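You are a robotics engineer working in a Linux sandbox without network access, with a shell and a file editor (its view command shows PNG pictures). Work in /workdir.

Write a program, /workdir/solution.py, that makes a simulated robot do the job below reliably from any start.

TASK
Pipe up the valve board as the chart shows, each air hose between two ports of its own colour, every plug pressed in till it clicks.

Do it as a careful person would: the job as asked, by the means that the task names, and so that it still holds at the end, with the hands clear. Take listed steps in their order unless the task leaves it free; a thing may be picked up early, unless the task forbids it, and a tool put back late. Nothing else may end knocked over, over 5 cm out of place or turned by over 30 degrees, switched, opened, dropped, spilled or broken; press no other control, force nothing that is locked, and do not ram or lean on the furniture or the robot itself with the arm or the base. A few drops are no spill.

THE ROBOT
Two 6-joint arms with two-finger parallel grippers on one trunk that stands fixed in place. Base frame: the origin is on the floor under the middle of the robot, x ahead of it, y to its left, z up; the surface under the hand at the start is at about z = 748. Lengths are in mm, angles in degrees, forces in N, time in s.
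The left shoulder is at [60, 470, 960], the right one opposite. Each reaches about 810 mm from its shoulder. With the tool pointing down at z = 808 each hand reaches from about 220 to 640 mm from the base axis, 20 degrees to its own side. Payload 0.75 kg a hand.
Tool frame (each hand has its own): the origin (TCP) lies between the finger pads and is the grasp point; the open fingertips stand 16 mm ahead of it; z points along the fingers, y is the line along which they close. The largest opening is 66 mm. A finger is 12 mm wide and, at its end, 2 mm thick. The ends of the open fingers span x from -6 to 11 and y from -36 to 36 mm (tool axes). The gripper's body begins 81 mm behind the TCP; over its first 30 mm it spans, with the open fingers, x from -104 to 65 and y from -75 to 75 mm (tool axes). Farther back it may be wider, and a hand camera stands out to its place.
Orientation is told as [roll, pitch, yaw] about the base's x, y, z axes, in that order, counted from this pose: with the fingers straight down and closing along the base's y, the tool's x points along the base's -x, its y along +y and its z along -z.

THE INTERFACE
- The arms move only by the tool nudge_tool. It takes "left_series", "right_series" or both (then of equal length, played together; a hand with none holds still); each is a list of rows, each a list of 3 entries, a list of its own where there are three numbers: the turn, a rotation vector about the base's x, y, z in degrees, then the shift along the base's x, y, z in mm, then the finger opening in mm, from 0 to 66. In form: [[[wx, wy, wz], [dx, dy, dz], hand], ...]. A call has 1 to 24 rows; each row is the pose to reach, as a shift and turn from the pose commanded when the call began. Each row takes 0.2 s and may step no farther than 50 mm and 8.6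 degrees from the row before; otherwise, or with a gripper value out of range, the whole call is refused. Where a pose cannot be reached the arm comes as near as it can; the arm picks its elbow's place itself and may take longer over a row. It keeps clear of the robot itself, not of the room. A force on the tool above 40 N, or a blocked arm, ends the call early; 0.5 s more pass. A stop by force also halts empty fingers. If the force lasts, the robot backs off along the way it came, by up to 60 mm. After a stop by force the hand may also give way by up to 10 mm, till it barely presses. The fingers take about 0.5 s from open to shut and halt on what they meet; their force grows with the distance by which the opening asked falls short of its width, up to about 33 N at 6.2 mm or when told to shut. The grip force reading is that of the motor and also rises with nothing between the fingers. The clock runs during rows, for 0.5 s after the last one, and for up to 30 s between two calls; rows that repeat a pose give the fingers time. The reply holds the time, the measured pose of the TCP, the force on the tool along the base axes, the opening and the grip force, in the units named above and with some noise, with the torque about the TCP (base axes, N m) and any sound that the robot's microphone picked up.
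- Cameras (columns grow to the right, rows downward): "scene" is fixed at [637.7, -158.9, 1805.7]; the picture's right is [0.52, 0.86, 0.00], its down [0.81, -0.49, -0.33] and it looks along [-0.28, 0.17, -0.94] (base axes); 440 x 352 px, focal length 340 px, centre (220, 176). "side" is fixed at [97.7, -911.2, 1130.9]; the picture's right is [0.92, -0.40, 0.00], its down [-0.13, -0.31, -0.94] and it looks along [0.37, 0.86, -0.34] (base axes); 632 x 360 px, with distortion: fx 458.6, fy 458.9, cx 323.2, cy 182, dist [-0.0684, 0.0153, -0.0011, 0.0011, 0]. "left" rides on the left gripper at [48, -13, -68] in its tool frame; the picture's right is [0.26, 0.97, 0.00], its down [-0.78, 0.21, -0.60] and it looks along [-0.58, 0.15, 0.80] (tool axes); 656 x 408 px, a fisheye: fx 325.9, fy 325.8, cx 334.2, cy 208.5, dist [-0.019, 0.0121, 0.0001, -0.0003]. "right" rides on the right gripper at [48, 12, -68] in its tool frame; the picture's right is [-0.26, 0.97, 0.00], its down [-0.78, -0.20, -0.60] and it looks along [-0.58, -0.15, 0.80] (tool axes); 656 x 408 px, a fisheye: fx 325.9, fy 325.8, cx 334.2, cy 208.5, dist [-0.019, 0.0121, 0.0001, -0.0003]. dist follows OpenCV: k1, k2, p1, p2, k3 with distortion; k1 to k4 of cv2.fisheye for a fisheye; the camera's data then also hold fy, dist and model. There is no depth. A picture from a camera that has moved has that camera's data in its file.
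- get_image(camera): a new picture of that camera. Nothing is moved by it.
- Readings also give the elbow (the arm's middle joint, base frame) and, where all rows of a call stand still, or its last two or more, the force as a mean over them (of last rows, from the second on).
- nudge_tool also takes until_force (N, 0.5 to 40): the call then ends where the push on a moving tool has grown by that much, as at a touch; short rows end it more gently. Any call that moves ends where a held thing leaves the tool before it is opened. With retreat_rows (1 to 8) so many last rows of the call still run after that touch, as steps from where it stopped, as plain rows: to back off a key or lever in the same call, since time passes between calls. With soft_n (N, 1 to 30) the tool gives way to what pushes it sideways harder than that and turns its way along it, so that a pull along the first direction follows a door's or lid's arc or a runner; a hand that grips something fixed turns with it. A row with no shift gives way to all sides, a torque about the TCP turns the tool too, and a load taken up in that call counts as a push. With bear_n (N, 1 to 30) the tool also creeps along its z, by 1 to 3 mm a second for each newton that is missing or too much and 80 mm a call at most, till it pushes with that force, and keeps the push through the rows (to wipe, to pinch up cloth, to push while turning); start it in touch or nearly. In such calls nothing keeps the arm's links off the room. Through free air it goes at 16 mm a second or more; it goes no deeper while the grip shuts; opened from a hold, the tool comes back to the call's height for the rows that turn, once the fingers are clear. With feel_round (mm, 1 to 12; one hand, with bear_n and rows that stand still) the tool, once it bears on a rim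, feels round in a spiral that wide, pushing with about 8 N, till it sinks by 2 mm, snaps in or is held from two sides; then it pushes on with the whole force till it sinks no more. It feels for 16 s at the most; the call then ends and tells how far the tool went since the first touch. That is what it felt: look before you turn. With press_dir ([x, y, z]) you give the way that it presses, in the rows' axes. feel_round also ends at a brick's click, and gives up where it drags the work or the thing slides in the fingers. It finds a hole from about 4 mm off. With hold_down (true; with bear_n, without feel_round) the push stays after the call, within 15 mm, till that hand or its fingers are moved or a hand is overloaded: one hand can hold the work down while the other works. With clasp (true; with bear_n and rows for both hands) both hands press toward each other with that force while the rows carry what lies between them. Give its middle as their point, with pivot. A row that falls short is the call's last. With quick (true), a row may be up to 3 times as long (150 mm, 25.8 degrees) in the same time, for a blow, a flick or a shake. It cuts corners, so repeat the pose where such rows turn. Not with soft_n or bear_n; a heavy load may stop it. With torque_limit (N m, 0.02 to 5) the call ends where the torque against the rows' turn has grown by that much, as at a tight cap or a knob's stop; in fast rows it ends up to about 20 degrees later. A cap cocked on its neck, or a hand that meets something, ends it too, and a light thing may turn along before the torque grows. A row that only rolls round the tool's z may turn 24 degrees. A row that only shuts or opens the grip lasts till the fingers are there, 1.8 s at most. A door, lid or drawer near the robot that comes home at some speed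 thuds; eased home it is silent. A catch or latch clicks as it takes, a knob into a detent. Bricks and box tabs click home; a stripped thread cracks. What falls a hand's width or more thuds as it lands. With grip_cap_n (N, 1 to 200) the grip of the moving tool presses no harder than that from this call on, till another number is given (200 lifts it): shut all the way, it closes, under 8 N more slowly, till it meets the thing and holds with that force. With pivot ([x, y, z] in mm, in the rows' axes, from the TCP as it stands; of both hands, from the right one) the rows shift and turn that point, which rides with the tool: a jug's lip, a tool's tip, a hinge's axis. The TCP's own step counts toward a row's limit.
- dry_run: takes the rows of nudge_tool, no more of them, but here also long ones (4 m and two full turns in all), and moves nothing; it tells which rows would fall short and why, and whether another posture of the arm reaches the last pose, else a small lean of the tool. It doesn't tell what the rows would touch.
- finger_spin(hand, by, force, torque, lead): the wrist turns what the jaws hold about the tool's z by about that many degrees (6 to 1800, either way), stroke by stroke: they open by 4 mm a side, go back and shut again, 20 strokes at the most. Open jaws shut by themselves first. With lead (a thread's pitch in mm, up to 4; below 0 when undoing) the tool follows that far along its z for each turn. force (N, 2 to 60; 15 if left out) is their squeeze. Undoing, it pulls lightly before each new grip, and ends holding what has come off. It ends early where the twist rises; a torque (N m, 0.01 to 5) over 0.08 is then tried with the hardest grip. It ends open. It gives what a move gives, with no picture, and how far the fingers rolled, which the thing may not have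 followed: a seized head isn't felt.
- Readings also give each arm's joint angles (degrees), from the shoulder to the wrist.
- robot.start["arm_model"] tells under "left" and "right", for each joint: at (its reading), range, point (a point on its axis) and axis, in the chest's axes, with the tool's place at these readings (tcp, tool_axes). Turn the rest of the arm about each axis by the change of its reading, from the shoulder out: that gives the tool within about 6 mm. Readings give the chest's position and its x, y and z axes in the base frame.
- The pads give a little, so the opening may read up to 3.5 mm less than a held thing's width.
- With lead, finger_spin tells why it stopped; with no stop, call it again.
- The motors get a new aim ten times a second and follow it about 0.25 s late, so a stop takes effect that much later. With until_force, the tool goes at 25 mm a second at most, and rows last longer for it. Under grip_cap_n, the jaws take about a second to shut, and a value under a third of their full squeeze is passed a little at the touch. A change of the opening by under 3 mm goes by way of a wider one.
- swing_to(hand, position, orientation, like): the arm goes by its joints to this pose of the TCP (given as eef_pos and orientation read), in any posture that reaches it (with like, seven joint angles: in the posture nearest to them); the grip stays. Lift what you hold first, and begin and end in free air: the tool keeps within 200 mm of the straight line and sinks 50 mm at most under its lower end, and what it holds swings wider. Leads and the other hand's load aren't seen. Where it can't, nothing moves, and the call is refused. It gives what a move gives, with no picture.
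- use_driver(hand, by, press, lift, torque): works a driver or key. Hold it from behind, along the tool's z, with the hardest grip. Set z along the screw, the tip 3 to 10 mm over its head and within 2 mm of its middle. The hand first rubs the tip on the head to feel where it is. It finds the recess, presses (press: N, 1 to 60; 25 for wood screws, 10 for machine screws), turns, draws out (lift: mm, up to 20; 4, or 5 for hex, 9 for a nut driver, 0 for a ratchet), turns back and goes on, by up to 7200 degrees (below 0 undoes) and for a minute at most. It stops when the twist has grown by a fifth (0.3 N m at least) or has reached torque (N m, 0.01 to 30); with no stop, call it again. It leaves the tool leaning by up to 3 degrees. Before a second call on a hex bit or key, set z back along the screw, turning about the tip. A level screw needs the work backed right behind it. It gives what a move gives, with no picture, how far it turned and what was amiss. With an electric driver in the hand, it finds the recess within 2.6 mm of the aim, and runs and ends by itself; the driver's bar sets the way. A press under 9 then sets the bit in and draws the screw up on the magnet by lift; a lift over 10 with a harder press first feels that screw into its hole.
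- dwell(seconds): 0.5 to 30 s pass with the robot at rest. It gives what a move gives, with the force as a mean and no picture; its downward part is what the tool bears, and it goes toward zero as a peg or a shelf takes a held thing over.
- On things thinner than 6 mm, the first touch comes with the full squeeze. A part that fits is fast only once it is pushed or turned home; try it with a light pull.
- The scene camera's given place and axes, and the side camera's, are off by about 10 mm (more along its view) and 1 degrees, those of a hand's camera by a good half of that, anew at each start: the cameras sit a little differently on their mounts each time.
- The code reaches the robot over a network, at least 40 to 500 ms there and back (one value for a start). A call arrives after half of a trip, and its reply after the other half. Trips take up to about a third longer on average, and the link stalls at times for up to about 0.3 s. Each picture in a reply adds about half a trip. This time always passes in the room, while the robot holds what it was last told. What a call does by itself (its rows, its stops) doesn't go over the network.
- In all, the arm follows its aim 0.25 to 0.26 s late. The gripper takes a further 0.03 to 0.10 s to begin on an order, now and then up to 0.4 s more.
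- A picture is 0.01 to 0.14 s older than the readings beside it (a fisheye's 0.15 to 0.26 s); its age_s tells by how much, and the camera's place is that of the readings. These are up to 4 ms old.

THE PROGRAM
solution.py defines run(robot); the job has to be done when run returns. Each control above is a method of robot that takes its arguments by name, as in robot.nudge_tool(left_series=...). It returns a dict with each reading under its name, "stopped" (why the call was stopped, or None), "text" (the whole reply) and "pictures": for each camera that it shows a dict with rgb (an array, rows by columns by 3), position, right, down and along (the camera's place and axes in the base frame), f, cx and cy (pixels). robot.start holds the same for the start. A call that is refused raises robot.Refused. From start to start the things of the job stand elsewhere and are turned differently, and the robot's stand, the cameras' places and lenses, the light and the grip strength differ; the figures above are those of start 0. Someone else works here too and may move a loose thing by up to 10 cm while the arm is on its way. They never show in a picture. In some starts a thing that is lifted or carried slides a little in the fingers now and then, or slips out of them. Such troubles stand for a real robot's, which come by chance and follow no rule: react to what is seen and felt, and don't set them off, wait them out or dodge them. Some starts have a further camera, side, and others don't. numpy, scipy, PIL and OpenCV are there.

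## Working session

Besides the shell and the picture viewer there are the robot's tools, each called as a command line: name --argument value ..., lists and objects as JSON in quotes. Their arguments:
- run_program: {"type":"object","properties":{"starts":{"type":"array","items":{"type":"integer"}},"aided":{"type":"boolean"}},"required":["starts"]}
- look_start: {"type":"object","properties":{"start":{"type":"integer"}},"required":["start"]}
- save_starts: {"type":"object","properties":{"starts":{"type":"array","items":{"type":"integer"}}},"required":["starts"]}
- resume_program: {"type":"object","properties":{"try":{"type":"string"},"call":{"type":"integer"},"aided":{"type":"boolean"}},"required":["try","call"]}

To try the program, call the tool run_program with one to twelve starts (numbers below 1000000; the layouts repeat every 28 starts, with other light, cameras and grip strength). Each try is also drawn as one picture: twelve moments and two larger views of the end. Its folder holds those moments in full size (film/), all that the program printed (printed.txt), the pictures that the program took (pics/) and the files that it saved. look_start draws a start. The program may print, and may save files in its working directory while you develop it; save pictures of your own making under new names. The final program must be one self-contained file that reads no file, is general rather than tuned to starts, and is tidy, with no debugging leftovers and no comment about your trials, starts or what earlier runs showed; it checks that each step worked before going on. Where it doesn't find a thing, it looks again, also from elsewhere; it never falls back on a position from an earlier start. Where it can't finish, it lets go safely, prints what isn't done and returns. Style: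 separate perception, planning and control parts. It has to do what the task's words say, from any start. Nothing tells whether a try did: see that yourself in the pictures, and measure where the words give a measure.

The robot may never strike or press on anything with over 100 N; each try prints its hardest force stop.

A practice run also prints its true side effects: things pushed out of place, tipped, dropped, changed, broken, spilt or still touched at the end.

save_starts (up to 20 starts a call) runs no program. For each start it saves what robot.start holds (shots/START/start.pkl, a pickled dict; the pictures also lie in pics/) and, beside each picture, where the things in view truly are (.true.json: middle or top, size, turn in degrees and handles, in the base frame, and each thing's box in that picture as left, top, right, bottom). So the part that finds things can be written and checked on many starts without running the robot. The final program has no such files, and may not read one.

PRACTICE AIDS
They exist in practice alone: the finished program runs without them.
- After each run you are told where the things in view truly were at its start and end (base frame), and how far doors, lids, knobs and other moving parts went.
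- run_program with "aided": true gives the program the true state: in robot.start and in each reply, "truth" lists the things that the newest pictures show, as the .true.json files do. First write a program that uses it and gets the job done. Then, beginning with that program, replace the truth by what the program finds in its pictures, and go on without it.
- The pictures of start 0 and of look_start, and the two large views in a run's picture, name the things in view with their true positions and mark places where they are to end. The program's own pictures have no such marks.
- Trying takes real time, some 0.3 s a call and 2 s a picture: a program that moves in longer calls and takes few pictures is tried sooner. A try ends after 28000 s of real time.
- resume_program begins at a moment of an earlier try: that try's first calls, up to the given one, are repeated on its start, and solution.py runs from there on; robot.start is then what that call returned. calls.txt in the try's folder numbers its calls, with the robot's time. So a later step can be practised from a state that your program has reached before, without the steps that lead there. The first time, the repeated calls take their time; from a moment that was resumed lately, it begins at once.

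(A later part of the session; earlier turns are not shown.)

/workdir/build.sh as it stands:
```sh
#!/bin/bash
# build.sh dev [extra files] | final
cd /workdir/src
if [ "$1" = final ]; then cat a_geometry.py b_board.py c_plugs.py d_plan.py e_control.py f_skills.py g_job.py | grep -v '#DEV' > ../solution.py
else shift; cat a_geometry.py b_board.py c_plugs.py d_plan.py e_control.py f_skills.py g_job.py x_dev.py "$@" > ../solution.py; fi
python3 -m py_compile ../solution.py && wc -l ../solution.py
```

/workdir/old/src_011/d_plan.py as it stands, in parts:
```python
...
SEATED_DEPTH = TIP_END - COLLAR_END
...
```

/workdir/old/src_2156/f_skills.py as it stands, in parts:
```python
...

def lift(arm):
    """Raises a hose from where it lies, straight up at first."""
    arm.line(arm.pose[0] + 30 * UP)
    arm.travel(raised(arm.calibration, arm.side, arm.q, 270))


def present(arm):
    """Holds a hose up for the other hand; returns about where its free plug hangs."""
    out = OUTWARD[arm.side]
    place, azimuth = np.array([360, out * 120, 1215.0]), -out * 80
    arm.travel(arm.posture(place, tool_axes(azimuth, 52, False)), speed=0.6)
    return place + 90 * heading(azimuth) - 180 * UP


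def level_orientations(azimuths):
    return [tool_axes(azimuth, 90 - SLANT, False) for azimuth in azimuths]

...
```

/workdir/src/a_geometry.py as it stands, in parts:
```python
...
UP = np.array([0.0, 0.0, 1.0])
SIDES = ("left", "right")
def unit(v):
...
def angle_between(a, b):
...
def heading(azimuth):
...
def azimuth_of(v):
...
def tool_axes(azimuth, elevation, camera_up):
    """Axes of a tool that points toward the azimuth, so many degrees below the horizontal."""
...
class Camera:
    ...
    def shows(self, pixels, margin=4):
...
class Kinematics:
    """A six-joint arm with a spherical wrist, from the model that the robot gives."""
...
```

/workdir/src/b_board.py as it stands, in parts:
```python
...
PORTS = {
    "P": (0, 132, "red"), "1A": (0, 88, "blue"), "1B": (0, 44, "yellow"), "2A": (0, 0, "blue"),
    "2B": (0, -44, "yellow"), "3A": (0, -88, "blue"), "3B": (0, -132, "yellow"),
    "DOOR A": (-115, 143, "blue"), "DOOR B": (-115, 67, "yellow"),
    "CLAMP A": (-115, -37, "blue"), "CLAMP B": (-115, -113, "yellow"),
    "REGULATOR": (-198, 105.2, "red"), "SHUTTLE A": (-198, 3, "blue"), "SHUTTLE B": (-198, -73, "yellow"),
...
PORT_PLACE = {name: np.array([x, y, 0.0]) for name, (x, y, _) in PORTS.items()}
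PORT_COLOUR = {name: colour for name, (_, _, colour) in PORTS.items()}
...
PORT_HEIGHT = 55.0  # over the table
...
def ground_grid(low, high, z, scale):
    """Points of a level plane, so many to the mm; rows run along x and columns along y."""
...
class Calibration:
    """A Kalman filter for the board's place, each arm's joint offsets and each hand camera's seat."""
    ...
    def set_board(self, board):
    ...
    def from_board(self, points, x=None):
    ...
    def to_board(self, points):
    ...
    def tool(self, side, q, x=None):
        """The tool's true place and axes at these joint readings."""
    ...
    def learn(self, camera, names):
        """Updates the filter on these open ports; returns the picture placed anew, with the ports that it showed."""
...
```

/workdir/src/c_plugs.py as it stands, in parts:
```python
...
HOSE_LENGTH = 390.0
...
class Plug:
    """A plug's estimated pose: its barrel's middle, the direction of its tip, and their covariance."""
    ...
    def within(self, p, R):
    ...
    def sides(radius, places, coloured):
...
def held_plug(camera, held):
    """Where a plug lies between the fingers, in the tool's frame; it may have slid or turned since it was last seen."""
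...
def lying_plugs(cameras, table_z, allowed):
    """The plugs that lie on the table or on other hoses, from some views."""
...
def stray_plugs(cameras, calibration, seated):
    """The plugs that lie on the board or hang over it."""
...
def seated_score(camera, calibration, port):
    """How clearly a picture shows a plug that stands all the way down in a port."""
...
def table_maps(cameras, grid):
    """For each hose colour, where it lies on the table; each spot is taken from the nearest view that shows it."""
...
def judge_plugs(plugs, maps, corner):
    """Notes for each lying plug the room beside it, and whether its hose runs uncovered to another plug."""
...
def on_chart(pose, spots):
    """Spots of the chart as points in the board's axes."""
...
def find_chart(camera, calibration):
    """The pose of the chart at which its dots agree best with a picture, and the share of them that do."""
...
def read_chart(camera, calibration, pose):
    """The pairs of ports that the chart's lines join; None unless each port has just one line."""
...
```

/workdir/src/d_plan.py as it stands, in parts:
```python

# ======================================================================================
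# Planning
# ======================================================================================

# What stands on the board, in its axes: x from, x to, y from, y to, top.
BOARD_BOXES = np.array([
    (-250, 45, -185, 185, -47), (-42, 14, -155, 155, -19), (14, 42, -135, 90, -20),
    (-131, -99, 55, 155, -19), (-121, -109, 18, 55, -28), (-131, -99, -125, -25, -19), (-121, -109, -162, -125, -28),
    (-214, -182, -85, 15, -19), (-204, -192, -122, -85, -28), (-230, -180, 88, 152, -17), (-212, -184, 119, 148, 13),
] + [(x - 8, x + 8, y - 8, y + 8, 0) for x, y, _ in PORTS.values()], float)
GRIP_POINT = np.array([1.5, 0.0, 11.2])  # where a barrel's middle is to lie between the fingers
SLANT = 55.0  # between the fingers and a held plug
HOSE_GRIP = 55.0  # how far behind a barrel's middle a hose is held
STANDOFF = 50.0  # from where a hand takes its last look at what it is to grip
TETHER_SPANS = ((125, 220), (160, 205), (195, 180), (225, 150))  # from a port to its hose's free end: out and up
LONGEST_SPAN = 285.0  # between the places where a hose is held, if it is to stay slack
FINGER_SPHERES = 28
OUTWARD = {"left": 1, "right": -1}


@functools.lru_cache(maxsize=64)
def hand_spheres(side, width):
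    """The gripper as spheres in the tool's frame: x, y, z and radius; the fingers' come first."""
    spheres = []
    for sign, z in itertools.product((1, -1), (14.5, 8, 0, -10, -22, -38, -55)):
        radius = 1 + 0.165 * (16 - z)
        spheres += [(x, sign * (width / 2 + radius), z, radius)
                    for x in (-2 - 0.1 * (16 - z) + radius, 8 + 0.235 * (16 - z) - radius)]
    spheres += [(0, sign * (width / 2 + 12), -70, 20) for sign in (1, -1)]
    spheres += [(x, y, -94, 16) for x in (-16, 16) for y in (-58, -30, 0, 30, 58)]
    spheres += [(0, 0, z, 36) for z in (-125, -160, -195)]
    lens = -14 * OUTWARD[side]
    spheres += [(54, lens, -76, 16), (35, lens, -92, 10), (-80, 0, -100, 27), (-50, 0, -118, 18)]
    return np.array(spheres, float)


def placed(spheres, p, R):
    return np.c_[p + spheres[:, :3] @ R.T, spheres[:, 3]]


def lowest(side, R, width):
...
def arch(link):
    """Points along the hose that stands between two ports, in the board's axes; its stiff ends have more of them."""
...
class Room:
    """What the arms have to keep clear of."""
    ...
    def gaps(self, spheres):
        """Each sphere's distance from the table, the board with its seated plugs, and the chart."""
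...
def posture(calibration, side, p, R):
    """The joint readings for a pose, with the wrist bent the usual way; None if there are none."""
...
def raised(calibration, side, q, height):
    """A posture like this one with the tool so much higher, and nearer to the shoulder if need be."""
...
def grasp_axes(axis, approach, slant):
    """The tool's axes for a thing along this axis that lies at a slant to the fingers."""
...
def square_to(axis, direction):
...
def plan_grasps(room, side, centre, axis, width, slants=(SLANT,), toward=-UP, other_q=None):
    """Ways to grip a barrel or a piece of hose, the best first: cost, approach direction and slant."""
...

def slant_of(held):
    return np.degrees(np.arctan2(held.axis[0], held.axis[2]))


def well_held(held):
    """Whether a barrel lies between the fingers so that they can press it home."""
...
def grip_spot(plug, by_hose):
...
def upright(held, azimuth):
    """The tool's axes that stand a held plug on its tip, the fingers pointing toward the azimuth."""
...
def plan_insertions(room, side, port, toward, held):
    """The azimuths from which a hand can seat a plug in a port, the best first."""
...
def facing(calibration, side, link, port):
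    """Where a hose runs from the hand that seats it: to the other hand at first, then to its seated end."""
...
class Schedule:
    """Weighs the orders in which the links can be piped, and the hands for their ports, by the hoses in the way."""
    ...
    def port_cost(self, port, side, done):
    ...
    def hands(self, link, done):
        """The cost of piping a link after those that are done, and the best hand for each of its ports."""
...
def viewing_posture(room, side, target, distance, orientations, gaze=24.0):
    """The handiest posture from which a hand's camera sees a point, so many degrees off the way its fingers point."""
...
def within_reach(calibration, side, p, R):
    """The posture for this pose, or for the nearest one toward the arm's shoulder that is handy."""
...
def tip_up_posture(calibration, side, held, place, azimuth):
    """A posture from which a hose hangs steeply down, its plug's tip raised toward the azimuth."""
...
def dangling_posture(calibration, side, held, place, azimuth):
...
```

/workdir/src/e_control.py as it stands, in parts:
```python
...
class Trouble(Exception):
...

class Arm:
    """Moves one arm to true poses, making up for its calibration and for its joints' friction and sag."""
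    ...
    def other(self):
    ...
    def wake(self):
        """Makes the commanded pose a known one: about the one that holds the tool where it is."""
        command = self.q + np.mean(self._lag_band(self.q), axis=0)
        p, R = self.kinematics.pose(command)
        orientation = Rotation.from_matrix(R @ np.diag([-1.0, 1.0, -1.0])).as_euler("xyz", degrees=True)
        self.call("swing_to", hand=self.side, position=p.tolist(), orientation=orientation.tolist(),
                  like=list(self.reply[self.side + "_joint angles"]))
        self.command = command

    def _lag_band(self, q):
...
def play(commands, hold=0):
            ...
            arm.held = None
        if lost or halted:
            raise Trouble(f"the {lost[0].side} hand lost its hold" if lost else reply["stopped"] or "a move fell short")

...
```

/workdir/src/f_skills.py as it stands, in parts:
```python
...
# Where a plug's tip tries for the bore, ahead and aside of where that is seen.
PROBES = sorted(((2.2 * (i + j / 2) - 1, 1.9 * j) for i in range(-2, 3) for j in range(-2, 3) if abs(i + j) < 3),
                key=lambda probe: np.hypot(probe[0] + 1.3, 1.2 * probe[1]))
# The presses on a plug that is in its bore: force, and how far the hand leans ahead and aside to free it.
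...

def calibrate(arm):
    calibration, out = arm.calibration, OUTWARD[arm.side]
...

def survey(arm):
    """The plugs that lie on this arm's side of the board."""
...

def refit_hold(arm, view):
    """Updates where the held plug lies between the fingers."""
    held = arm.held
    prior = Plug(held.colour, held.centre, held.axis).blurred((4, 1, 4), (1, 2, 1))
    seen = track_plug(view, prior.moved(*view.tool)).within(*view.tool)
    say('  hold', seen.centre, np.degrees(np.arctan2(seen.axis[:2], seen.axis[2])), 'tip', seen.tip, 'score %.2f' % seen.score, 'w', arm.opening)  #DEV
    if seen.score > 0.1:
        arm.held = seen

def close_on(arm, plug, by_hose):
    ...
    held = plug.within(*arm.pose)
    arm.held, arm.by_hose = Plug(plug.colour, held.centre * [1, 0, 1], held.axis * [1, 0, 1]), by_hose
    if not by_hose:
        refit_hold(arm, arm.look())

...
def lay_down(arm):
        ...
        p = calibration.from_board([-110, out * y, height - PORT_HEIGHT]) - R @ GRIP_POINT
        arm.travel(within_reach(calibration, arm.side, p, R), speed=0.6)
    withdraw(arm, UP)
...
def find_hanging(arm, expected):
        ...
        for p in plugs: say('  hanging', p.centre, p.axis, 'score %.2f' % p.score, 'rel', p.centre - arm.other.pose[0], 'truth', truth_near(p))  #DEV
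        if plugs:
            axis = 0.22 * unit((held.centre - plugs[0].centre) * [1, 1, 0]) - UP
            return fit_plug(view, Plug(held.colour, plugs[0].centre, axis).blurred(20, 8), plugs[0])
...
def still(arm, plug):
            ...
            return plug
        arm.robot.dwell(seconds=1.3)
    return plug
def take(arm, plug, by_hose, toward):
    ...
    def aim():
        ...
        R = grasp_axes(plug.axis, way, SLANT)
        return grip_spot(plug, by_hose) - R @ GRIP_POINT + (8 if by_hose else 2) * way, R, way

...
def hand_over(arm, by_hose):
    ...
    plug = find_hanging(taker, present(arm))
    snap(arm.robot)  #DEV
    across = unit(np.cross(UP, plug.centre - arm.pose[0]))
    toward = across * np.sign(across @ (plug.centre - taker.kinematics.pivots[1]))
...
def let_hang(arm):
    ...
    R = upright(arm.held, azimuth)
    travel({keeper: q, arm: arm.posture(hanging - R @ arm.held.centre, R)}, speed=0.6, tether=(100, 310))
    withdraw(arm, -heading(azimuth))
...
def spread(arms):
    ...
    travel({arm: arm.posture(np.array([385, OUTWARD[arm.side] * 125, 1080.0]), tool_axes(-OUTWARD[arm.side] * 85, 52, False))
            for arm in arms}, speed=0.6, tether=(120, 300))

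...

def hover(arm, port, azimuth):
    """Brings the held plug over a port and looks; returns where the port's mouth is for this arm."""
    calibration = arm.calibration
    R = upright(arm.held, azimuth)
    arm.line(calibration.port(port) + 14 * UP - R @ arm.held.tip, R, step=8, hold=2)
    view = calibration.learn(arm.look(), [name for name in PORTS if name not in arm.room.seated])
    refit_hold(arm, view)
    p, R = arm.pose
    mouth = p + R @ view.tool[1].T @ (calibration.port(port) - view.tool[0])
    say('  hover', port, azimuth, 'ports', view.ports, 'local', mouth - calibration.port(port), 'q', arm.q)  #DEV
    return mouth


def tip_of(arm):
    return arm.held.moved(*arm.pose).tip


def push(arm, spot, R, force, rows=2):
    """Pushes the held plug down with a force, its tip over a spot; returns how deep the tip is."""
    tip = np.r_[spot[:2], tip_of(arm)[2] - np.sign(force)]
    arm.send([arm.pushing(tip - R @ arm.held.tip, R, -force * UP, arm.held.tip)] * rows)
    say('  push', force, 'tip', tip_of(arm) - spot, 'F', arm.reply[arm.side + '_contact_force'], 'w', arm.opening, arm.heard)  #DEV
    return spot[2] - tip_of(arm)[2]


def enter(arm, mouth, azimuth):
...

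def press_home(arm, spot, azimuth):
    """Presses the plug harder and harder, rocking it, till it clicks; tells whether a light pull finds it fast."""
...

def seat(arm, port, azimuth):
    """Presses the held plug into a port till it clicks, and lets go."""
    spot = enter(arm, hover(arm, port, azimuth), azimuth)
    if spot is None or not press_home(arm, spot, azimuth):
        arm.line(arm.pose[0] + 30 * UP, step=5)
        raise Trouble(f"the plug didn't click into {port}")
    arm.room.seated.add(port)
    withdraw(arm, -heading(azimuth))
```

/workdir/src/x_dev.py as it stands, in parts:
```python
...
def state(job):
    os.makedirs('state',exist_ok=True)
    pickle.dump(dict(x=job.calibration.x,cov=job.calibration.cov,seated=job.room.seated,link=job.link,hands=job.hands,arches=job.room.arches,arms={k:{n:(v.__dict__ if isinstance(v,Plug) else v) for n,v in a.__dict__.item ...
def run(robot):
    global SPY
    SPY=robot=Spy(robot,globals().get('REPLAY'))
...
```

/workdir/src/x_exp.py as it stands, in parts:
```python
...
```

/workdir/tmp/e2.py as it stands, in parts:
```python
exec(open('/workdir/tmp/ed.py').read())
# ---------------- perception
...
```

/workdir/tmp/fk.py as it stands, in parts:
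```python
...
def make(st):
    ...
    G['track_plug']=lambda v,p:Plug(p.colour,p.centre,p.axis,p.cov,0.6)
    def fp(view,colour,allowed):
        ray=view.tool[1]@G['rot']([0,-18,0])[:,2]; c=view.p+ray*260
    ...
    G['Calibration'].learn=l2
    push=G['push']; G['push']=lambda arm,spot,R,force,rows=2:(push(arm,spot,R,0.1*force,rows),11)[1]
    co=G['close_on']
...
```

```bash
cd /workdir; cat > tmp/e3.py <<'E'
exec(open('/workdir/tmp/ed.py').read())
sub('e_control.py','''        command = self.q + np.mean(self._lag_band(self.q), axis=0)
        p, R = self.kinematics.pose(command)
''','''        self.command = self.q + np.mean(self._lag_band(self.q), axis=0)
        p, R = self.kinematics.pose(self.command)
''','''["_joint angles"]))''' if 0 else '''_joint angles"]))
        self.command = command
''','''_joint angles"]))
''')
put('d_plan.py','well_held','''
def well_held(held, slack=0.0):
    """Whether a barrel lies between the fingers so that they can press it home."""
    x, _, z = held.centre
    return abs(x - GRIP_POINT[0]) < 6 + slack and 2 - slack < z < 14 + slack and abs(slant_of(held) - SLANT) < 12 + 3 * slack
''')
F='f_skills.py'
sub(F,'''PROBES = sorted(((2.2 * (i + j / 2) - 1, 1.9 * j) for i in range(-2, 3) for j in range(-2, 3) if abs(i + j) < 3),
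                key=lambda probe: np.hypot(probe[0] + 1.3, 1.2 * probe[1]))''',
'''PROBES = ((-1.7, 0), (-3.7, 0), (0.3, 0), (-2.7, 1.7), (-2.7, -1.7), (-0.7, 1.7), (-0.7, -1.7), (-5.5, 0), (2.2, 0))''',
'''def survey(arm):''','''def consult_chart(arm):
    """Looks at the chart from two sides at most; notes where it stands, and returns its links or None."""
    room, calibration, inward = arm.room, arm.calibration, -OUTWARD[arm.side]
    for azimuths in ((10, 25, -5), (35, 45, 20)):
        orientations = [tool_axes(inward * azimuth, elevation, False) for azimuth in azimuths for elevation in (72, 80, 64)]
        middle = calibration.from_board(on_chart(room.chart, (135, 70)))
        arm.travel(viewing_posture(room, arm.side, middle, 370, orientations, gaze=49), width=66, hold=2)
        view = arm.look()
        pose, share = find_chart(view, calibration)
        say('chart', pose, share, read_chart(view, calibration, pose))  #DEV
        if share > 0.4:
            room.chart = pose
            links = read_chart(view, calibration, pose)
            if links:
                return links
    return None


def survey(arm):''')
put(F,'survey','''
def survey(arm, thorough):
    """The plugs that lie on this arm's side of the board; a thorough search also takes in the board and the table's end."""
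    calibration, out = arm.calibration, OUTWARD[arm.side]
    orientations = [tool_axes(-out * azimuth, elevation, True) for azimuth in (10, 30, -10, 50) for elevation in (48, 60)]
    spots = [(x, 300, 250) for x in (-230, -90, 50)]
    if thorough:
        spots = [(x, 480, 260) for x in (0, -200)] + spots + [(x, 70, 340) for x in (10, -110, -230)]
    views = []
    for x, y, distance in spots:
        target = calibration.from_board([x, out * y, -PORT_HEIGHT])
        with contextlib.suppress(Unreachable):
            arm.travel(viewing_posture(arm.room, arm.side, target, distance, orientations, gaze=49), width=66, hold=1)
            views.append(arm.look())

    def beside_board(points):
        x, y, _ = calibration.to_board(points).T
        return (out * y > 185) | (thorough & (x < -255))

    plugs = lying_plugs(views, calibration.table_z, beside_board)
    if plugs:
        corner = calibration.from_board([-400, out * 420, 0])[:2] - [0, 280]
        judge_plugs(plugs, table_maps(views, ground_grid(corner, corner + [680, 560], calibration.table_z + 5, 1)), corner)
    if thorough:
        plugs += [plug for plug in stray_plugs(views, calibration, arm.room.seated)
                  if all(np.linalg.norm(plug.centre - other.centre) > 25 for other in plugs)]
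    for p in plugs: say('  lying', p.colour, p.centre, round(azimuth_of(p.axis)), 'score %.2f' % p.score, p.room, p.uncovered)  #DEV
    return plugs


def inspect(arm, ports):
    """Those of these ports in which this hand's camera sees a plug stand, from up to four sides."""
    calibration, inward, plugged = arm.calibration, -OUTWARD[arm.side], set()
    for azimuth in (75, 35, 0, 105):
        doubtful = [port for port in ports if port not in plugged and inward * PORT_PLACE[port][1] < 50]
        if doubtful:
            target = np.mean([calibration.port(port) for port in doubtful], axis=0)
            orientations = [tool_axes(inward * (azimuth + turn), elevation, False) for turn in (0, -15, 15) for elevation in (85, 95)]
            with contextlib.suppress(Unreachable):
                arm.travel(viewing_posture(arm.room, arm.side, target, 330, orientations, gaze=45), width=66, hold=2)
                view = arm.look()
                plugged |= {port for port in ports if port not in plugged and seated_score(view, calibration, port) > 0.15}
    return plugged
''')
put(F,'refit_hold','''
def refit_hold(arm, view):
    """Updates where the held plug lies between the fingers."""
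    seen = held_plug(view, arm.held)
    say('  hold', seen.centre, np.degrees(np.arctan2(seen.axis[:2], seen.axis[2])), 'tip', seen.tip, 'score %.2f' % seen.score, 'w', arm.opening)  #DEV
    if seen.score > 0.15:
        arm.held = seen
''')
sub(F,'''    if not by_hose:
        refit_hold(arm, arm.look())''','''    if not by_hose:
        refit_hold(arm, arm.look())''','''    arm.held, arm.by_hose = Plug(plug.colour, held.centre * [1, 0, 1], held.axis * [1, 0, 1]), by_hose''',
'''    arm.held, arm.by_hose = Plug(plug.colour, held.centre * [1, 0, 1], held.axis * [1, 0, 1]), by_hose''')
put(F,'pick','''
def pick(arm, plug, by_hose=False):
    """Grips a lying plug by its barrel, or by the hose behind it."""
    room, width = arm.room, 30.0 if by_hose else float(np.clip(9 + 2 * plug.room, 19, 26))
    for _ in range(3):
        grasps = lying_grasps(room, arm.side, plug, by_hose)
        if not grasps:
            raise Trouble(f"the {arm.side} hand can't get at the {plug.colour} plug")
        _, approach, slant = grasps[0]
        R = grasp_axes(plug.axis, approach, slant)
        arm.travel(arm.posture(grip_spot(plug, by_hose) - R @ GRIP_POINT - STANDOFF * approach, R), width=44, hold=2)
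        before, plug = plug, sight(arm.look(), plug, (4, 4, 0.5), (4, 4, 1))
        if np.linalg.norm(plug.centre - before.centre) < 6 and angle_between(plug.axis, before.axis) < 10:
            break
    approach = square_to(plug.axis, approach)
    R = grasp_axes(plug.axis, approach, slant)
    p = grip_spot(plug, by_hose) - R @ GRIP_POINT + (6 if by_hose else 2) * approach
    p = p - approach * max(0, 1 - room.gaps(placed(hand_spheres(arm.side, width)[:FINGER_SPHERES], p, R)).min())
    reach(arm, p - 15 * approach, R, width, tolerance=1.5)
    before = arm.force  #DEV
    arm.line(p, R, step=4)
    say('  at plug', plug.within(*arm.pose).centre, 'F', before, arm.force)  #DEV
    if arm.force[2] > 14:
        arm.send([arm.pushing(*arm.pose, -2 * UP, GRIP_POINT)] * 2)
    close_on(arm, plug, by_hose)
''')
put(F,'lift','''
def lift(arm):
    """Peels a hose off where it lies, its plug's tip up, so that whatever lies on it slides off."""
    calibration, (p, R) = arm.calibration, arm.pose
    arm.line(p + 30 * UP)
    way = unit((R @ arm.held.axis) * [1, 1, 0])
    q = tip_up_posture(calibration, arm.side, arm.held, np.r_[p[:2], calibration.table_z + 455] - 130 * way, azimuth_of(way))
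    arm.travel(raised(calibration, arm.side, arm.q, 300) if q is None else q, speed=0.7)


def lift_end(arm):
    """Raises the loose end of a hose that is seated in a port."""
    (p, R), port = arm.pose, arm.calibration.port(arm.room.anchor)
    arm.line(p + 30 * UP)
    arm.travel(within_reach(arm.calibration, arm.side, port + 0.6 * (p - port) * [1, 1, 0] + 180 * UP, R), speed=0.5)
''')
put(F,'dangle','''
def own_place(arm):
    """A place on a hand's own side from which a hose hangs clear of the table."""
    return np.array([380, arm.calibration.from_board([0, OUTWARD[arm.side] * 330, 0])[1], 1215])


def dangle(arm):
    arm.travel(dangling_posture(arm.calibration, arm.side, arm.held, own_place(arm), -OUTWARD[arm.side] * 45)[0], speed=0.7)


def unloop(arm):
    """Turns a held plug's tip up and back, so that a loop in its hose falls out."""
    arm.travel(tip_up_posture(arm.calibration, arm.side, arm.held, own_place(arm), -OUTWARD[arm.side] * 90), hold=4)
    dangle(arm)
''')
sub(F,'''        if plugs:
            axis = 0.22''','''        if plugs and plugs[0].centre[2] > arm.other.pose[0][2] - 85:
            break
        if plugs:
            axis = 0.22''','''        arm.robot.dwell(seconds=1.3)''','''        arm.call("dwell", seconds=1.3)''',
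'(8 if by_hose else 2) * way','(8 if by_hose else 4) * way',
'''    snap(arm.robot)  #DEV
    across''','''    across''',', speed=0.6, tether=(100, 310))',', speed=0.6)',', speed=0.6, tether=(120, 300))',', speed=0.6)')
put(F,'hover','''
def hover(arm, port, azimuth):
    """Brings the held plug over a port and looks; returns where the port's mouth is for this arm."""
    calibration, before = arm.calibration, arm.held
    R = upright(arm.held, azimuth)
    arm.line(calibration.port(port) + 14 * UP - R @ arm.held.tip, R, step=8, hold=2)
    view = calibration.learn(arm.look(), [name for name in PORTS if name not in arm.room.seated])
    refit_hold(arm, view)
    p, R = arm.pose
    mouth = p + R @ view.tool[1].T @ (calibration.port(port) - view.tool[0])
    say('  hover', port, azimuth, 'ports', view.ports, 'local', mouth - calibration.port(port), 'q', arm.q)  #DEV
    if angle_between(arm.held.axis, before.axis) > 8:
        raise Trouble(f"the plug has turned in the {arm.side} hand")
    return mouth
''')
put(F,'push','''
def push(arm, spot, R, force, rows=2):
    """Pushes the held plug down with a force, its tip over a spot; returns how deep the tip is."""
    tip = np.r_[spot[:2], tip_of(arm)[2] - 1]
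    arm.send([arm.pushing(tip - R @ arm.held.tip, R, -force * UP, arm.held.tip)] * rows)
    say('  push', force, 'tip', tip_of(arm) - spot, 'F', arm.reply[arm.side + '_contact_force'], 'w', arm.opening, arm.room.sounds[-1:])  #DEV
    return spot[2] - tip_of(arm)[2]
''')
put(F,'enter','''
def enter(arm, mouth, azimuth, clicked):
    """Finds the port's bore with the plug's tip; returns the spot at which it went in, or None."""
    R, ahead, aside = upright(arm.held, azimuth), heading(azimuth), heading(azimuth + 90)
    for a, b in PROBES:
        spot = mouth + a * ahead + b * aside
        if tip_of(arm)[2] < mouth[2] + 3:
            arm.line(arm.pose[0] + (mouth[2] + 5 - tip_of(arm)[2]) * UP, R, step=4)
        reach(arm, spot + 3 * UP - R @ arm.held.tip, R, step=4, tolerance=0.5)
        arm.line(spot - 2 * UP - R @ arm.held.tip, R, step=2)
        say('  try %.1f %.1f' % (a, b), 'tip', tip_of(arm) - spot)  #DEV
        if tip_of(arm)[2] > mouth[2] + 5:
            return None
        push(arm, spot, R, 4)
        depth = push(arm, spot, R, 7)
        if depth > 9 and not clicked():
            return None  # It has slid down beside the port.
        if depth > 4 or (depth > 2 and push(arm, spot, R, 10) > 4):
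            return spot
    return None
''')
put(F,'press_home','''
def press_home(arm, spot, azimuth, clicked):
    """Presses the plug harder and harder, rocking it, till it clicks; then eases off."""
    R, ahead, aside = upright(arm.held, azimuth), heading(azimuth), heading(azimuth + 90)
    for force, a, b in PRESSES:
        if push(arm, spot + a * ahead + b * aside, R, force) > SEATED_DEPTH + 3 or clicked():
            break
    if clicked():
        push(arm, spot + ahead, R, force + 2, rows=1)
    push(arm, spot, R, 4, rows=1)
''')
put(F,'seat','''
def seat(arm, port, azimuth):
    """Presses the held plug into a port till it clicks, and lets go."""
    sounds = arm.room.sounds
    earlier = len(sounds)

    def clicked():
        return sounds[earlier:][-1:] == ["snap"]

    try:
        spot = enter(arm, hover(arm, port, azimuth), azimuth, clicked)
        if spot is not None:
            press_home(arm, spot, azimuth, clicked)
        if not clicked():
            raise Trouble(f"the plug didn't click into {port}")
    except Trouble:
        if not clicked():
            arm.line(arm.pose[0] + 35 * UP, step=5)
            raise
    arm.room.seated.add(port)
    withdraw(arm, -heading(azimuth))
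''')
sub('d_plan.py','''def slant_of(held):''','''def lying_grasps(room, side, plug, by_hose=False):
    return plan_grasps(room, side, grip_spot(plug, by_hose) + 3 * by_hose * UP, plug.axis, 22, (SLANT, 65, 45))


def slant_of(held):''')
open('/workdir/src/g_job.py','w').write('''

# ======================================================================================
# The job
# ======================================================================================

class Job:
    """Does step by step what the hands' holds and the seated plugs call for next."""

    PATIENCE = 32  # steps without a further plug seated

    def __init__(self, robot):
        self.calibration = Calibration(robot.start, {side: Kinematics(robot.start, side) for side in SIDES})
        self.room = Room(self.calibration)
        self.arms = {side: Arm(robot, side, self.room) for side in SIDES}
        self.links, self.schedule = [], None
        self.link, self.hands = None, None  # the link in work, and the side of the hand for each of its ports
        self.lying = {}  # for each side the plugs that are known to lie there
        self.thorough = False  # whether a hose may lie just anywhere
        self.spare = []  # the plugs that lay about when the hose in work was fetched
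        self.tried = []  # places from which plugs have been fetched, or not
        self.failures = 0  # since the last step that worked
        self.pops = 0  # how many of the plugs that were heard to come out have been dealt with
        self.unseen = None  # the ports whose plugs the last check didn't see; None till there is one

    @property
    def done(self):
        return frozenset(link for link in self.links if self.room.seated.issuperset(link))

    @property
    def holders(self):
        return [arm for arm in self.arms.values() if arm.held is not None]

    @property
    def popped(self):
        return self.room.sounds.count("pop") > self.pops

    def find_board(self):
        calibration, arms = self.calibration, (self.arms["right"], self.arms["left"])
        views = [calibration.view(arm.side, arm.robot.start["pictures"][arm.side], arm.q) for arm in arms]
        calibration.set_board(find_board(views[0]))
        for view in views:
            calibration.learn(view, PORTS)

    def prepare(self):
        """Finds the board, calibrates both arms on it and reads the chart."""
        left, right = self.arms.values()
        self.find_board()
        for arm in (left, right):
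            arm.wake()
        rest(left)
        for arm in (right, left):
            calibrate(arm)
            self.links = self.links or consult_chart(arm) or []
            rest(arm)
        say('calibrated', self.calibration.x[:4])  #DEV
        if not self.links:
            raise Trouble("the chart can't be read")
        self.schedule = Schedule(self.room, self.links)

    def look_about(self):
        """Each plug that lies about, with the side of the hand that saw it."""
        for side, arm in self.arms.items():
            if side not in self.lying:
                self.lying[side] = survey(arm, self.thorough)
                rest(arm)
        return [(side, plug) for side, plugs in self.lying.items() for plug in plugs]

    def picking_cost(self, side, plug, by_hose=False):
        grasps = lying_grasps(self.room, side, plug, by_hose)
        tries = sum(np.linalg.norm(plug.centre - place) < 20 for place in self.tried)
        return (grasps[0][0] / 2 if grasps else np.inf) - 3 * plug.score + 1.5 * max(0, 8 - plug.room) + 8 * tries

    def choices(self, plugs):
        """Each way to begin a link with one of these plugs: cost, link, side and plug."""
        done = self.done
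        costs = {link: self.schedule.cost(link, done) for link in self.links if link not in done}
        for side, plug in plugs:
            cost = self.picking_cost(side, plug) + 10 * (not plug.uncovered)
            cost -= 15 * (abs(self.calibration.to_board(plug.centre)[1]) < 185)
            for link in costs:
                delay = costs[link] - min(costs.values())
                if PORT_COLOUR[link[0]] == plug.colour and cost < np.inf and (delay < 10 or self.thorough):
                    yield cost + 2 * delay + 3 * (OUTWARD[side] * PORT_PLACE[link[1]][1] < 0), link, side, plug

    def fetch(self):
        """Chooses the next link and a hose for it, and lifts that by one plug."""
        plugs = self.look_about()
        choices = sorted(self.choices(plugs), key=lambda choice: choice[0])
        for c in choices[:3]: say('  choice %.1f' % c[0], c[1], c[2], c[3].centre)  #DEV
        if not choices:
            self.thorough = True
            raise Trouble("no hose is to be had")
        _, self.link, side, plug = choices[0]
        self.hands = self.schedule.hands(self.link, self.done)[1]
        say('LINK', self.link, self.hands, side, plug.centre)  #DEV
        self.spare = [other for _, other in plugs if other is not plug]
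        self.tried.append(plug.centre)
        if self.thorough:
            self.lying.clear()
        self.lying.pop(side, None)
        pick(self.arms[side], plug)
        self.thorough, self.failures = False, 0
        lift(self.arms[side])
        dangle(self.arms[side])

    def retrieve(self):
        """Picks up the loose end of a half-seated hose."""
        self.thorough = True
        self.lying.clear()
        anchor, port = self.calibration.port(self.link[0]), self.link[1]
        seating = {side: self.schedule.port_cost(port, side, self.done) for side in SIDES}
        options = []
        for (_, plug), side, by_hose in itertools.product(self.look_about(), SIDES, (False, True)):
            if plug.colour == PORT_COLOUR[port] and np.linalg.norm(plug.centre - anchor) < HOSE_LENGTH + 30:
                cost = self.picking_cost(side, plug, by_hose) + seating[self.arms[side].other.side if by_hose else side] / 2
                cost += 15 * by_hose + 100 * any(np.linalg.norm(plug.centre - other.centre) < 25 for other in self.spare)
                options.append((cost, side, plug, by_hose))
        self.lying.clear()
        for c in sorted(options, key=lambda c: c[0])[:3]: say('  loose %.1f' % c[0], c[1], c[2].centre, c[2].axis, c[3], truth_near(c[2]))  #DEV
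        cost, side, plug, by_hose = min(options, key=lambda option: option[0], default=(np.inf, None, None, None))
        if cost > 90:
            raise Trouble(f"the loose end of the hose in {self.link[0]} is not to be had")
        self.tried.append(plug.centre)
        pick(self.arms[side], plug, by_hose)
        self.thorough, self.failures = False, 0
        lift_end(self.arms[side])

    def plug_in(self, arm, port):
        """Takes a held plug to a port and seats it; the other hand follows if it holds the hose's other end."""
        azimuths = plan_insertions(self.room, arm.side, port, facing(self.calibration, arm.side, self.link, port), arm.held)
        if not azimuths:
            raise Trouble(f"the {arm.side} hand can't reach {port}")
        azimuth = azimuths[self.failures % len(azimuths)]
        say('SEAT', arm.side, port, azimuths[:4])  #DEV
        R = upright(arm.held, azimuth)
        goals = {arm: arm.posture(self.calibration.port(port) + 55 * UP - R @ arm.held.tip, R)}
        if arm.other.held is not None:
            goals[arm.other] = waiting_posture(self.room, arm.other.side, port, azimuth, goals[arm])
        for a, q in goals.items(): say('  goal', a.side, q is not None and where(a, q))  #DEV
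        travel(goals, speed=0.6)
        seat(arm, port, azimuth)
        self.failures, self.unseen = 0, None
        rest(arm)
        if not self.holders: snap(arm.robot)  #DEV

    def first_end(self):
        """Gets the hose into both hands, each with the hold that it needs, and seats its first plug."""
        holders = self.holders
        unfit = [arm for arm in holders if arm.by_hose != (arm.side not in self.hands) or not (arm.by_hose or well_held(arm.held))]
        if len(holders) == 1 and self.failures > 3:
            self.lying.pop(holders[0].side, None)
            lay_down(holders[0])
            rest(*self.arms.values())
        elif len(holders) == 1:
            if self.failures % 2:
                unloop(holders[0])
            hand_over(holders[0], by_hose=holders[0].other.side not in self.hands)
            self.failures = 0
            spread(self.arms.values())
        elif (unfit and self.failures % 2 == 0) or self.failures % 3 == 2:
            let_hang(unfit[0] if unfit else self.arms[self.hands[0]])
            self.failures = 0
        else:
            self.plug_in(self.arms[self.hands[0]], self.link[0])

    def second_end(self):
        """Gets the free plug of a half-seated hose into a hand that can seat it, and seats it."""
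        arm = self.holders[0]
        if arm.by_hose or self.failures % 3 == 2 or (not well_held(arm.held, 1.5) and self.failures < 2):
            pass_on(arm, self.link[0])
            self.failures = 0
            rest(arm)
        else:
            self.plug_in(arm, self.link[1])

    def check(self):
        """Looks whether the plugs stand in their ports; one that doesn't, and was heard to come out, is to be done again."""
        unseen = set(self.room.seated)
        for arm in self.arms.values():
            unseen -= inspect(arm, sorted(unseen))
            rest(arm)
        say('CHECK unseen', unseen)  #DEV
        if self.popped:
            self.room.seated -= unseen
        self.unseen, self.pops = unseen, self.room.sounds.count("pop")

    def step(self):
        room, holders = self.room, self.holders
        if holders and self.popped and room.anchor:
            room.seated.discard(room.anchor)
            self.pops += 1
        halves = [(a, b) for link in self.links for a, b in (link, link[::-1]) if a in room.seated and b not in room.seated]
        if not holders:
            self.link = halves[0] if halves else None
        room.anchor = self.link[0] if self.link in halves else None
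        room.arches = {link: arch(link) for link in self.done}
        state(self)  #DEV
        if holders:
            self.second_end() if room.anchor else self.first_end()
        elif self.popped or len(self.done) == len(self.links):
            self.check()
        else:
            self.retrieve() if room.anchor else self.fetch()

    def recover(self, trouble):
        """Takes empty hands out of the way after a step has gone wrong."""
        print(f"Trying again: {trouble}.")
        say('TROUBLE', trouble)  #DEV
        snap(self.arms["left"].robot)  #DEV
        self.failures += 1
        if not self.holders:
            self.lying.clear()
            self.thorough |= isinstance(trouble, Slipped) or self.failures > 2
        for arm in self.arms.values():
            if arm.held is None:
                with contextlib.suppress(Trouble):
                    retire(arm)

    def work(self):
        most, idle = 0, 0
        while idle < self.PATIENCE and (len(self.done) < len(self.links) or self.unseen is None):
            try:
                self.step()
            except Trouble as trouble:
                self.recover(trouble)
            most, idle = (len(self.room.seated), 0) if len(self.room.seated) > most else (most, idle + 1)

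    def leave(self):
        """Puts down whatever the hands hold, and takes them clear."""
        with contextlib.suppress(Trouble):
            if len(self.holders) == 2:
                let_hang(self.holders[0])
                rest(self.holders[0].other)
            if self.holders and not self.room.anchor:
                lay_down(self.holders[0])
        for arm in self.arms.values():
            with contextlib.suppress(Trouble):
                if arm.held is not None:
                    withdraw(arm, -arm.pose[1][:, 2])
                retire(arm)

    def report(self):
        for a, b in self.links:
            if (a, b) not in self.done:
                print(f"Not done: the {PORT_COLOUR[a]} hose from {a} to {b}.")
        if self.unseen:
            print(f"Clicked in, but not seen afterwards: the plugs in {', '.join(sorted(self.unseen))}.")
        if self.links and len(self.done) == len(self.links):
            print(f"All {len(self.links)} hoses are plugged in as the chart shows.")


def run(robot):
    job = Job(robot)
    try:
        job.prepare()
        job.work()
    except Trouble as trouble:
        print(f"No hose is plugged in: {trouble}.")
    job.leave()
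    job.report()
''')
sub('e_control.py','''class Arm:''','''class Slipped(Trouble):
    """A hand has lost what it held."""


class Arm:''','''        if lost or halted:
            raise Trouble(f"the {lost[0].side} hand lost its hold" if lost else reply["stopped"] or "a move fell short")''',
'''        if lost:
            raise Slipped(f"the {lost[0].side} hand lost its hold")
        if halted:
            raise Trouble(reply["stopped"] or "a move fell short")''')
s=open('/workdir/src/x_dev.py').read()
s=s.replace("def run(robot):\n    global SPY","main=run\ndef run(robot):\n    global SPY").replace("arches=job.room.arches,","arches=job.room.arches,chart=job.room.chart,links=job.links,")
open('/workdir/src/x_dev.py','w').write(s)
open('/workdir/src/x_exp.py','w').write('Job.PATIENCE=14\n')
E
python3 tmp/e3.py && ./build.sh dev x_exp.py; sed -n '/^def find_board/,/^def cap_candidates/p' src/b_board.py; cat tmp/fake.py
```

```text
2200 ../solution.py
def find_board(camera):
    """The board's origin and turn, from the coloured rings in a view from above; None if it isn't seen."""
    scale, z = 1.5, ROUGH_TABLE_Z + PORT_HEIGHT
    grid = ground_grid((180, -340), (760, 340), z, scale)
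    top = camera.sample(camera.rgb, grid)
    dy, dx = np.mgrid[-16:17, -16:17] / scale
    radius, angle = np.hypot(dx, dy), np.arctan2(dy, dx)
    marks = []
    for colour, tint in tints(top).items():
        share = np.clip(tint / (top.max(axis=2) + 25.0), 0, 0.5).astype(np.float32)

        def mean_over(mask):
            return cv2.filter2D(share, -1, (mask / mask.sum()).astype(np.float32))

        ring = np.min([mean_over((radius > 4.2) & (radius < 6.3) & (np.cos(angle - a) > 0.5))
                       for a in np.arange(4) * np.pi / 2], axis=0)
        score = ring - mean_over(radius < 2.6)
        peaks = (score == cv2.dilate(score, np.ones((13, 13)))) & (score > 0.05)
        marks += [(s, colour, complex(*p[:2])) for s, p in zip(score[peaks], grid[peaks])]
    marks = sorted(marks, key=lambda mark: -mark[0])[:30]
    if len(marks) < 4:
        return None
    seen = np.array([mark[2] for mark in marks])
    model = np.array([complex(x, y) for x, y, _ in PORTS.values()])
    alike = np.array([[colour == mark[1] for mark in marks] for colour in PORT_COLOUR.values()])
    best_score, best = 3.5, None
    for (i, a), (j, b) in itertools.combinations(zip(*np.nonzero(alike)), 2):
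        if abs(model[i] - model[j]) < 70:
            continue
        factor = (seen[a] - seen[b]) / (model[i] - model[j])
        if abs(np.angle(factor)) > 0.6 or not 0.85 < abs(factor) < 1.15:
            continue
        placed = seen[a] + factor * (model - model[i])
        miss = np.where(alike, np.abs(placed[:, None] - seen), 1e3).min(axis=1)
        score = np.maximum(0, 1 - (miss / 10) ** 2).sum()
        if score > best_score:
            origin = placed.mean() - model.mean() * factor / abs(factor)
            best_score, best = score, np.array([origin.real, origin.imag, z, np.degrees(np.angle(factor))])
    return best


def cap_candidates(camera, port, colour, reach):
# kinematic stand-in for the robot, to catch programming errors
import pickle,sys,os,numpy as np
from scipy.spatial.transform import Rotation
class Fake:
    class Refused(Exception): pass
    def __init__(s,st,G):
        s.start=pickle.load(open(f'/workdir/shots/{st}/start.pkl','rb')); s.G=G; s.K={k:G['Kinematics'](s.start,k) for k in('left','right')}
        import json; th={}
        for c in('scene','side','left','right'):
            for t in json.load(open(f'/workdir/shots/{st}/pics/000_{c}.true.json'))['things']: th[str(t['centre'])]=t
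        s.start['truth']=list(th.values())
        s.q={k:s.K[k].measured(s.start) for k in s.K}; s.cmd={k:s.K[k].pose(s.q[k]) for k in s.K}; s.w={k:66 for k in s.K}; s.t=0
        s.seat={}
        for k in s.K:
            c=G['Camera'](s.start['pictures'][k]); p,R=s.K[k].pose(s.q[k]); s.seat[k]=(R.T@(c.p-p),R.T@c.R)
    def reply(s):
        r=dict(s.start); r['time_s']=s.t; r['text']=''; r['pictures']={}
        for k in s.K:
            p,R=s.K[k].pose(s.q[k]); r[k+'_eef_pos']=p.tolist(); r[k+'_orientation']=Rotation.from_matrix(R@np.diag([-1.,1,-1])).as_euler('xyz',degrees=True).tolist(); r[k+'_joint angles']=np.insert(s.q[k],2,0).tolist(); r[k+'_width']=max(12.7,s.w[k])
        return r
    def set(s,k,p,R):
        q=s.K[k].refine(s.q[k],p,R,rounds=8); s.cmd[k]=(p,R); s.qc=q
        lo=np.array([-.12,-2.6,-.7,-.2,-.2,-.2]); hi=np.array([.12,-.26,.1,.2,.2,.2]); s.q[k]=q-np.clip(q-s.q[k],lo,hi)
    def swing_to(s,hand,position,orientation):
        s.set(hand,np.array(position),Rotation.from_euler('xyz',orientation,degrees=True).as_matrix()@np.diag([-1.,1,-1])); s.t+=1; return s.reply()
    def nudge_tool(s,**kw):
        for k in s.K:
            rows=kw.get(k+'_series')
            if not rows: continue
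            assert len(rows)<=24; p0,R0=s.cmd[k]
            for w,d,g in rows:
                p,R=p0+d,s.G['rot'](w)@R0
                assert np.linalg.norm(p-s.cmd[k][0])<50 and np.linalg.norm(s.G['rotvec'](R@s.cmd[k][1].T))<8.6
                s.set(k,p,R); s.w[k]=g
            s.t+=0.5+0.2*len(rows)
        return s.reply()
    def get_image(s,camera):
        d=dict(s.start['pictures'][camera])
        if camera in s.K:
            p,R=s.K[camera].pose(s.q[camera]); cp,cR=p+R@s.seat[camera][0],R@s.seat[camera][1]; d.update(position=cp,right=cR[:,0],down=cR[:,1],along=cR[:,2],rgb=d['rgb']*0)
        return {'pictures':{camera:d}}
if __name__=='__main__':
    G={}; exec(compile(open('/workdir/solution.py').read(),'solution.py','exec'),G); os.chdir('/tmp')
    for st in sys.argv[1:]: G['run'](Fake(int(st),G))
```

```bash
cd /workdir; cat > tmp/e4.py <<'E'
exec(open('/workdir/tmp/ed.py').read())
put('g_job.py','Job.find_board','')
sub('g_job.py','''        self.find_board()
        for arm in (left, right):
            arm.wake()
        rest(left)
''','''        first = [self.calibration.view(arm.side, arm.robot.start["pictures"][arm.side], arm.q) for arm in (right, left)]
        for arm in (left, right):
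            arm.wake()
        locate_board(right, first)
        rest(left)
''')
sub('f_skills.py','''def calibrate(arm):''','''def locate_board(arm, first_views):
    """Finds the board in the hands' first pictures, or else from other places above the table."""
    def views():
        yield from first_views
        rest(arm.other)
        for x, y in ((400, 0), (400, 120), (400, -120), (480, 0), (320, 0)):
            arm.travel(within_reach(arm.calibration, arm.side, np.array([x, y, 1080.0]), tool_axes(20, 60, True)), hold=2)
            yield arm.look()

    for view in views():
        board = find_board(view)
        if board is not None:
            arm.calibration.set_board(board)
            for picture in first_views:
                arm.calibration.learn(picture, PORTS)
            return
    raise Trouble("the board isn't to be seen")


def calibrate(arm):''')
E
python3 tmp/e4.py; python3 - <<'E'
s=open('/workdir/tmp/fake.py').read().replace("def swing_to(s,hand,position,orientation):","def swing_to(s,hand,position,orientation,like=None):").replace("return {'pictures':{camera:d}}","return {'pictures':{camera:d},'text':''}"); open('/workdir/tmp/fake.py','w').write(s)
s=open('/workdir/tmp/fk.py').read()
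s=s.replace("    def fp(view","""    G['held_plug']=lambda v,p:Plug(p.colour,p.centre,p.axis,None,0.6); G['seated_score']=lambda v,c,p:float(G['unhidden'](v,c.port(p)[None])[0]); G['stray_plugs']=lambda *a:[]
    G['find_chart']=lambda v,c:(np.array([120,0,0.]),0.9)
    G['read_chart']=lambda *a:[("P", "REGULATOR"),("1A", "SHUTTLE A"),("1B", "SHUTTLE B"),("2A", "DOOR A"), ("2B", "DOOR B"), ("3A", "CLAMP A"), ("3B", "CLAMP B")]
    def fp(view""").replace("(push(arm,spot,R,0.1*force,rows),11)[1]","(push(arm,spot,R,0.1*force,rows),6)[1]")
open('/workdir/tmp/fk.py','w').write(s)
E
./build.sh dev x_exp.py; (OMP_NUM_THREADS=1 python3 tmp/fk.py 0 13 > /tmp/a.txt 2>&1 &  OMP_NUM_THREADS=1 python3 tmp/fk.py 25 11 > /tmp/b.txt 2>&1; wait); cat /tmp/a.txt /tmp/b.txt | cut -c1-130
```

```text
2213 ../solution.py
All 7 hoses are plugged in as the chart shows.
0
   100s
   [20 33s] chart [120.   0.   0.] 0.9 [('P', 'REGULATOR'), ('1A', 'SHUTTLE A'), ('1B', 'SHUTTLE B'), ('2A', 'DOO
   [52 97s] LINK ('2A', 'DOOR A') ('right', 'left') left [385.56 231.86 744.31]
   [119 199s] LINK ('2B', 'DOOR B') ('right', 'left') left [458.25 205.91 744.31]
   [186 304s] LINK ('3A', 'CLAMP A') ('right', 'left') right [ 413.94 -300.95  744.31]
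   [252 408s] LINK ('3B', 'CLAMP B') ('right', 'left') right [ 297.48 -335.65  744.31]
   [317 509s] LINK ('1B', 'SHUTTLE B') ('left', 'right') right [ 546.78 -341.32  744.31]
   [381 614s] LINK ('1A', 'SHUTTLE A') ('left', 'right') left [590.   215.   744.31]
   [447 721s] LINK ('P', 'REGULATOR') ('left', 'right') left [260.66 231.99 744.31]
   [511 818s] CHECK unseen set()
   [511 818s] END cpu 94
All 7 hoses are plugged in as the chart shows.
13
   105s
   [20 35s] chart [120.   0.   0.] 0.9 [('P', 'REGULATOR'), ('1A', 'SHUTTLE A'), ('1B', 'SHUTTLE B'), ('2A', 'DOO
   [52 98s] LINK ('2A', 'DOOR A') ('right', 'left') left [365.94 188.95 750.88]
   [119 194s] LINK ('2B', 'DOOR B') ('right', 'left') left [447.31 163.99 750.88]
   [186 294s] LINK ('3A', 'CLAMP A') ('right', 'left') right [ 402.52 -399.65  750.88]
   [252 402s] LINK ('3B', 'CLAMP B') ('right', 'right') right [ 287.56 -462.86  750.88]
   [331 524s] LINK ('1B', 'SHUTTLE B') ('left', 'right') right [ 532.59 -372.32  750.88]
   [395 633s] LINK ('1A', 'SHUTTLE A') ('left', 'right') left [611.   145.   750.88]
   [462 737s] LINK ('P', 'REGULATOR') ('left', 'right') left [286.1  137.93 750.88]
   [527 833s] CHECK unseen set()
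   [527 833s] END cpu 195
All 7 hoses are plugged in as the chart shows.
25
   104s
   [20 34s] chart [120.   0.   0.] 0.9 [('P', 'REGULATOR'), ('1A', 'SHUTTLE A'), ('1B', 'SHUTTLE B'), ('2A', 'DOO
   [52 97s] LINK ('2A', 'DOOR A') ('right', 'left') left [434.07 189.1  743.12]
   [119 194s] LINK ('2B', 'DOOR B') ('right', 'left') left [472.25 173.91 743.12]
   [186 294s] LINK ('3A', 'CLAMP A') ('right', 'left') right [ 417.63 -385.98  743.12]
   [252 399s] LINK ('3B', 'CLAMP B') ('right', 'right') right [ 333.16 -340.    743.12]
   [331 526s] LINK ('1B', 'SHUTTLE B') ('left', 'right') right [ 561.43 -376.9   743.12]
   [396 635s] LINK ('1A', 'SHUTTLE A') ('left', 'right') left [605.   152.   743.12]
   [464 740s] LINK ('P', 'REGULATOR') ('left', 'right') left [278.71 137.64 743.12]
   [530 836s] CHECK unseen set()
   [530 836s] END cpu 99
Trying again: no hose is to be had.
Trying again: no hose is to be had.
Trying again: no hose is to be had.
Trying again: no hose is to be had.
Trying again: no hose is to be had.
Trying again: no hose is to be had.
Trying again: no hose is to be had.
Trying again: no hose is to be had.
Trying again: no hose is to be had.
Trying again: no hose is to be had.
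Trying again: no hose is to be had.
Trying again: no hose is to be had.
Trying again: no hose is to be had.
Trying again: no hose is to be had.
Trying again: no hose is to be had.
Not done: the blue hose from 1A to SHUTTLE A.
11
   174s
   [564 903s] TROUBLE no hose is to be had
   [606 978s] TROUBLE no hose is to be had
   [648 1054s] TROUBLE no hose is to be had
   [690 1129s] TROUBLE no hose is to be had
   [732 1204s] TROUBLE no hose is to be had
   [774 1280s] TROUBLE no hose is to be had
   [816 1355s] TROUBLE no hose is to be had
   [858 1430s] TROUBLE no hose is to be had
   [900 1505s] TROUBLE no hose is to be had
   [942 1581s] TROUBLE no hose is to be had
   [984 1656s] TROUBLE no hose is to be had
   [1026 1731s] TROUBLE no hose is to be had
   [1068 1807s] TROUBLE no hose is to be had
   [1070 1807s] END cpu 269
```

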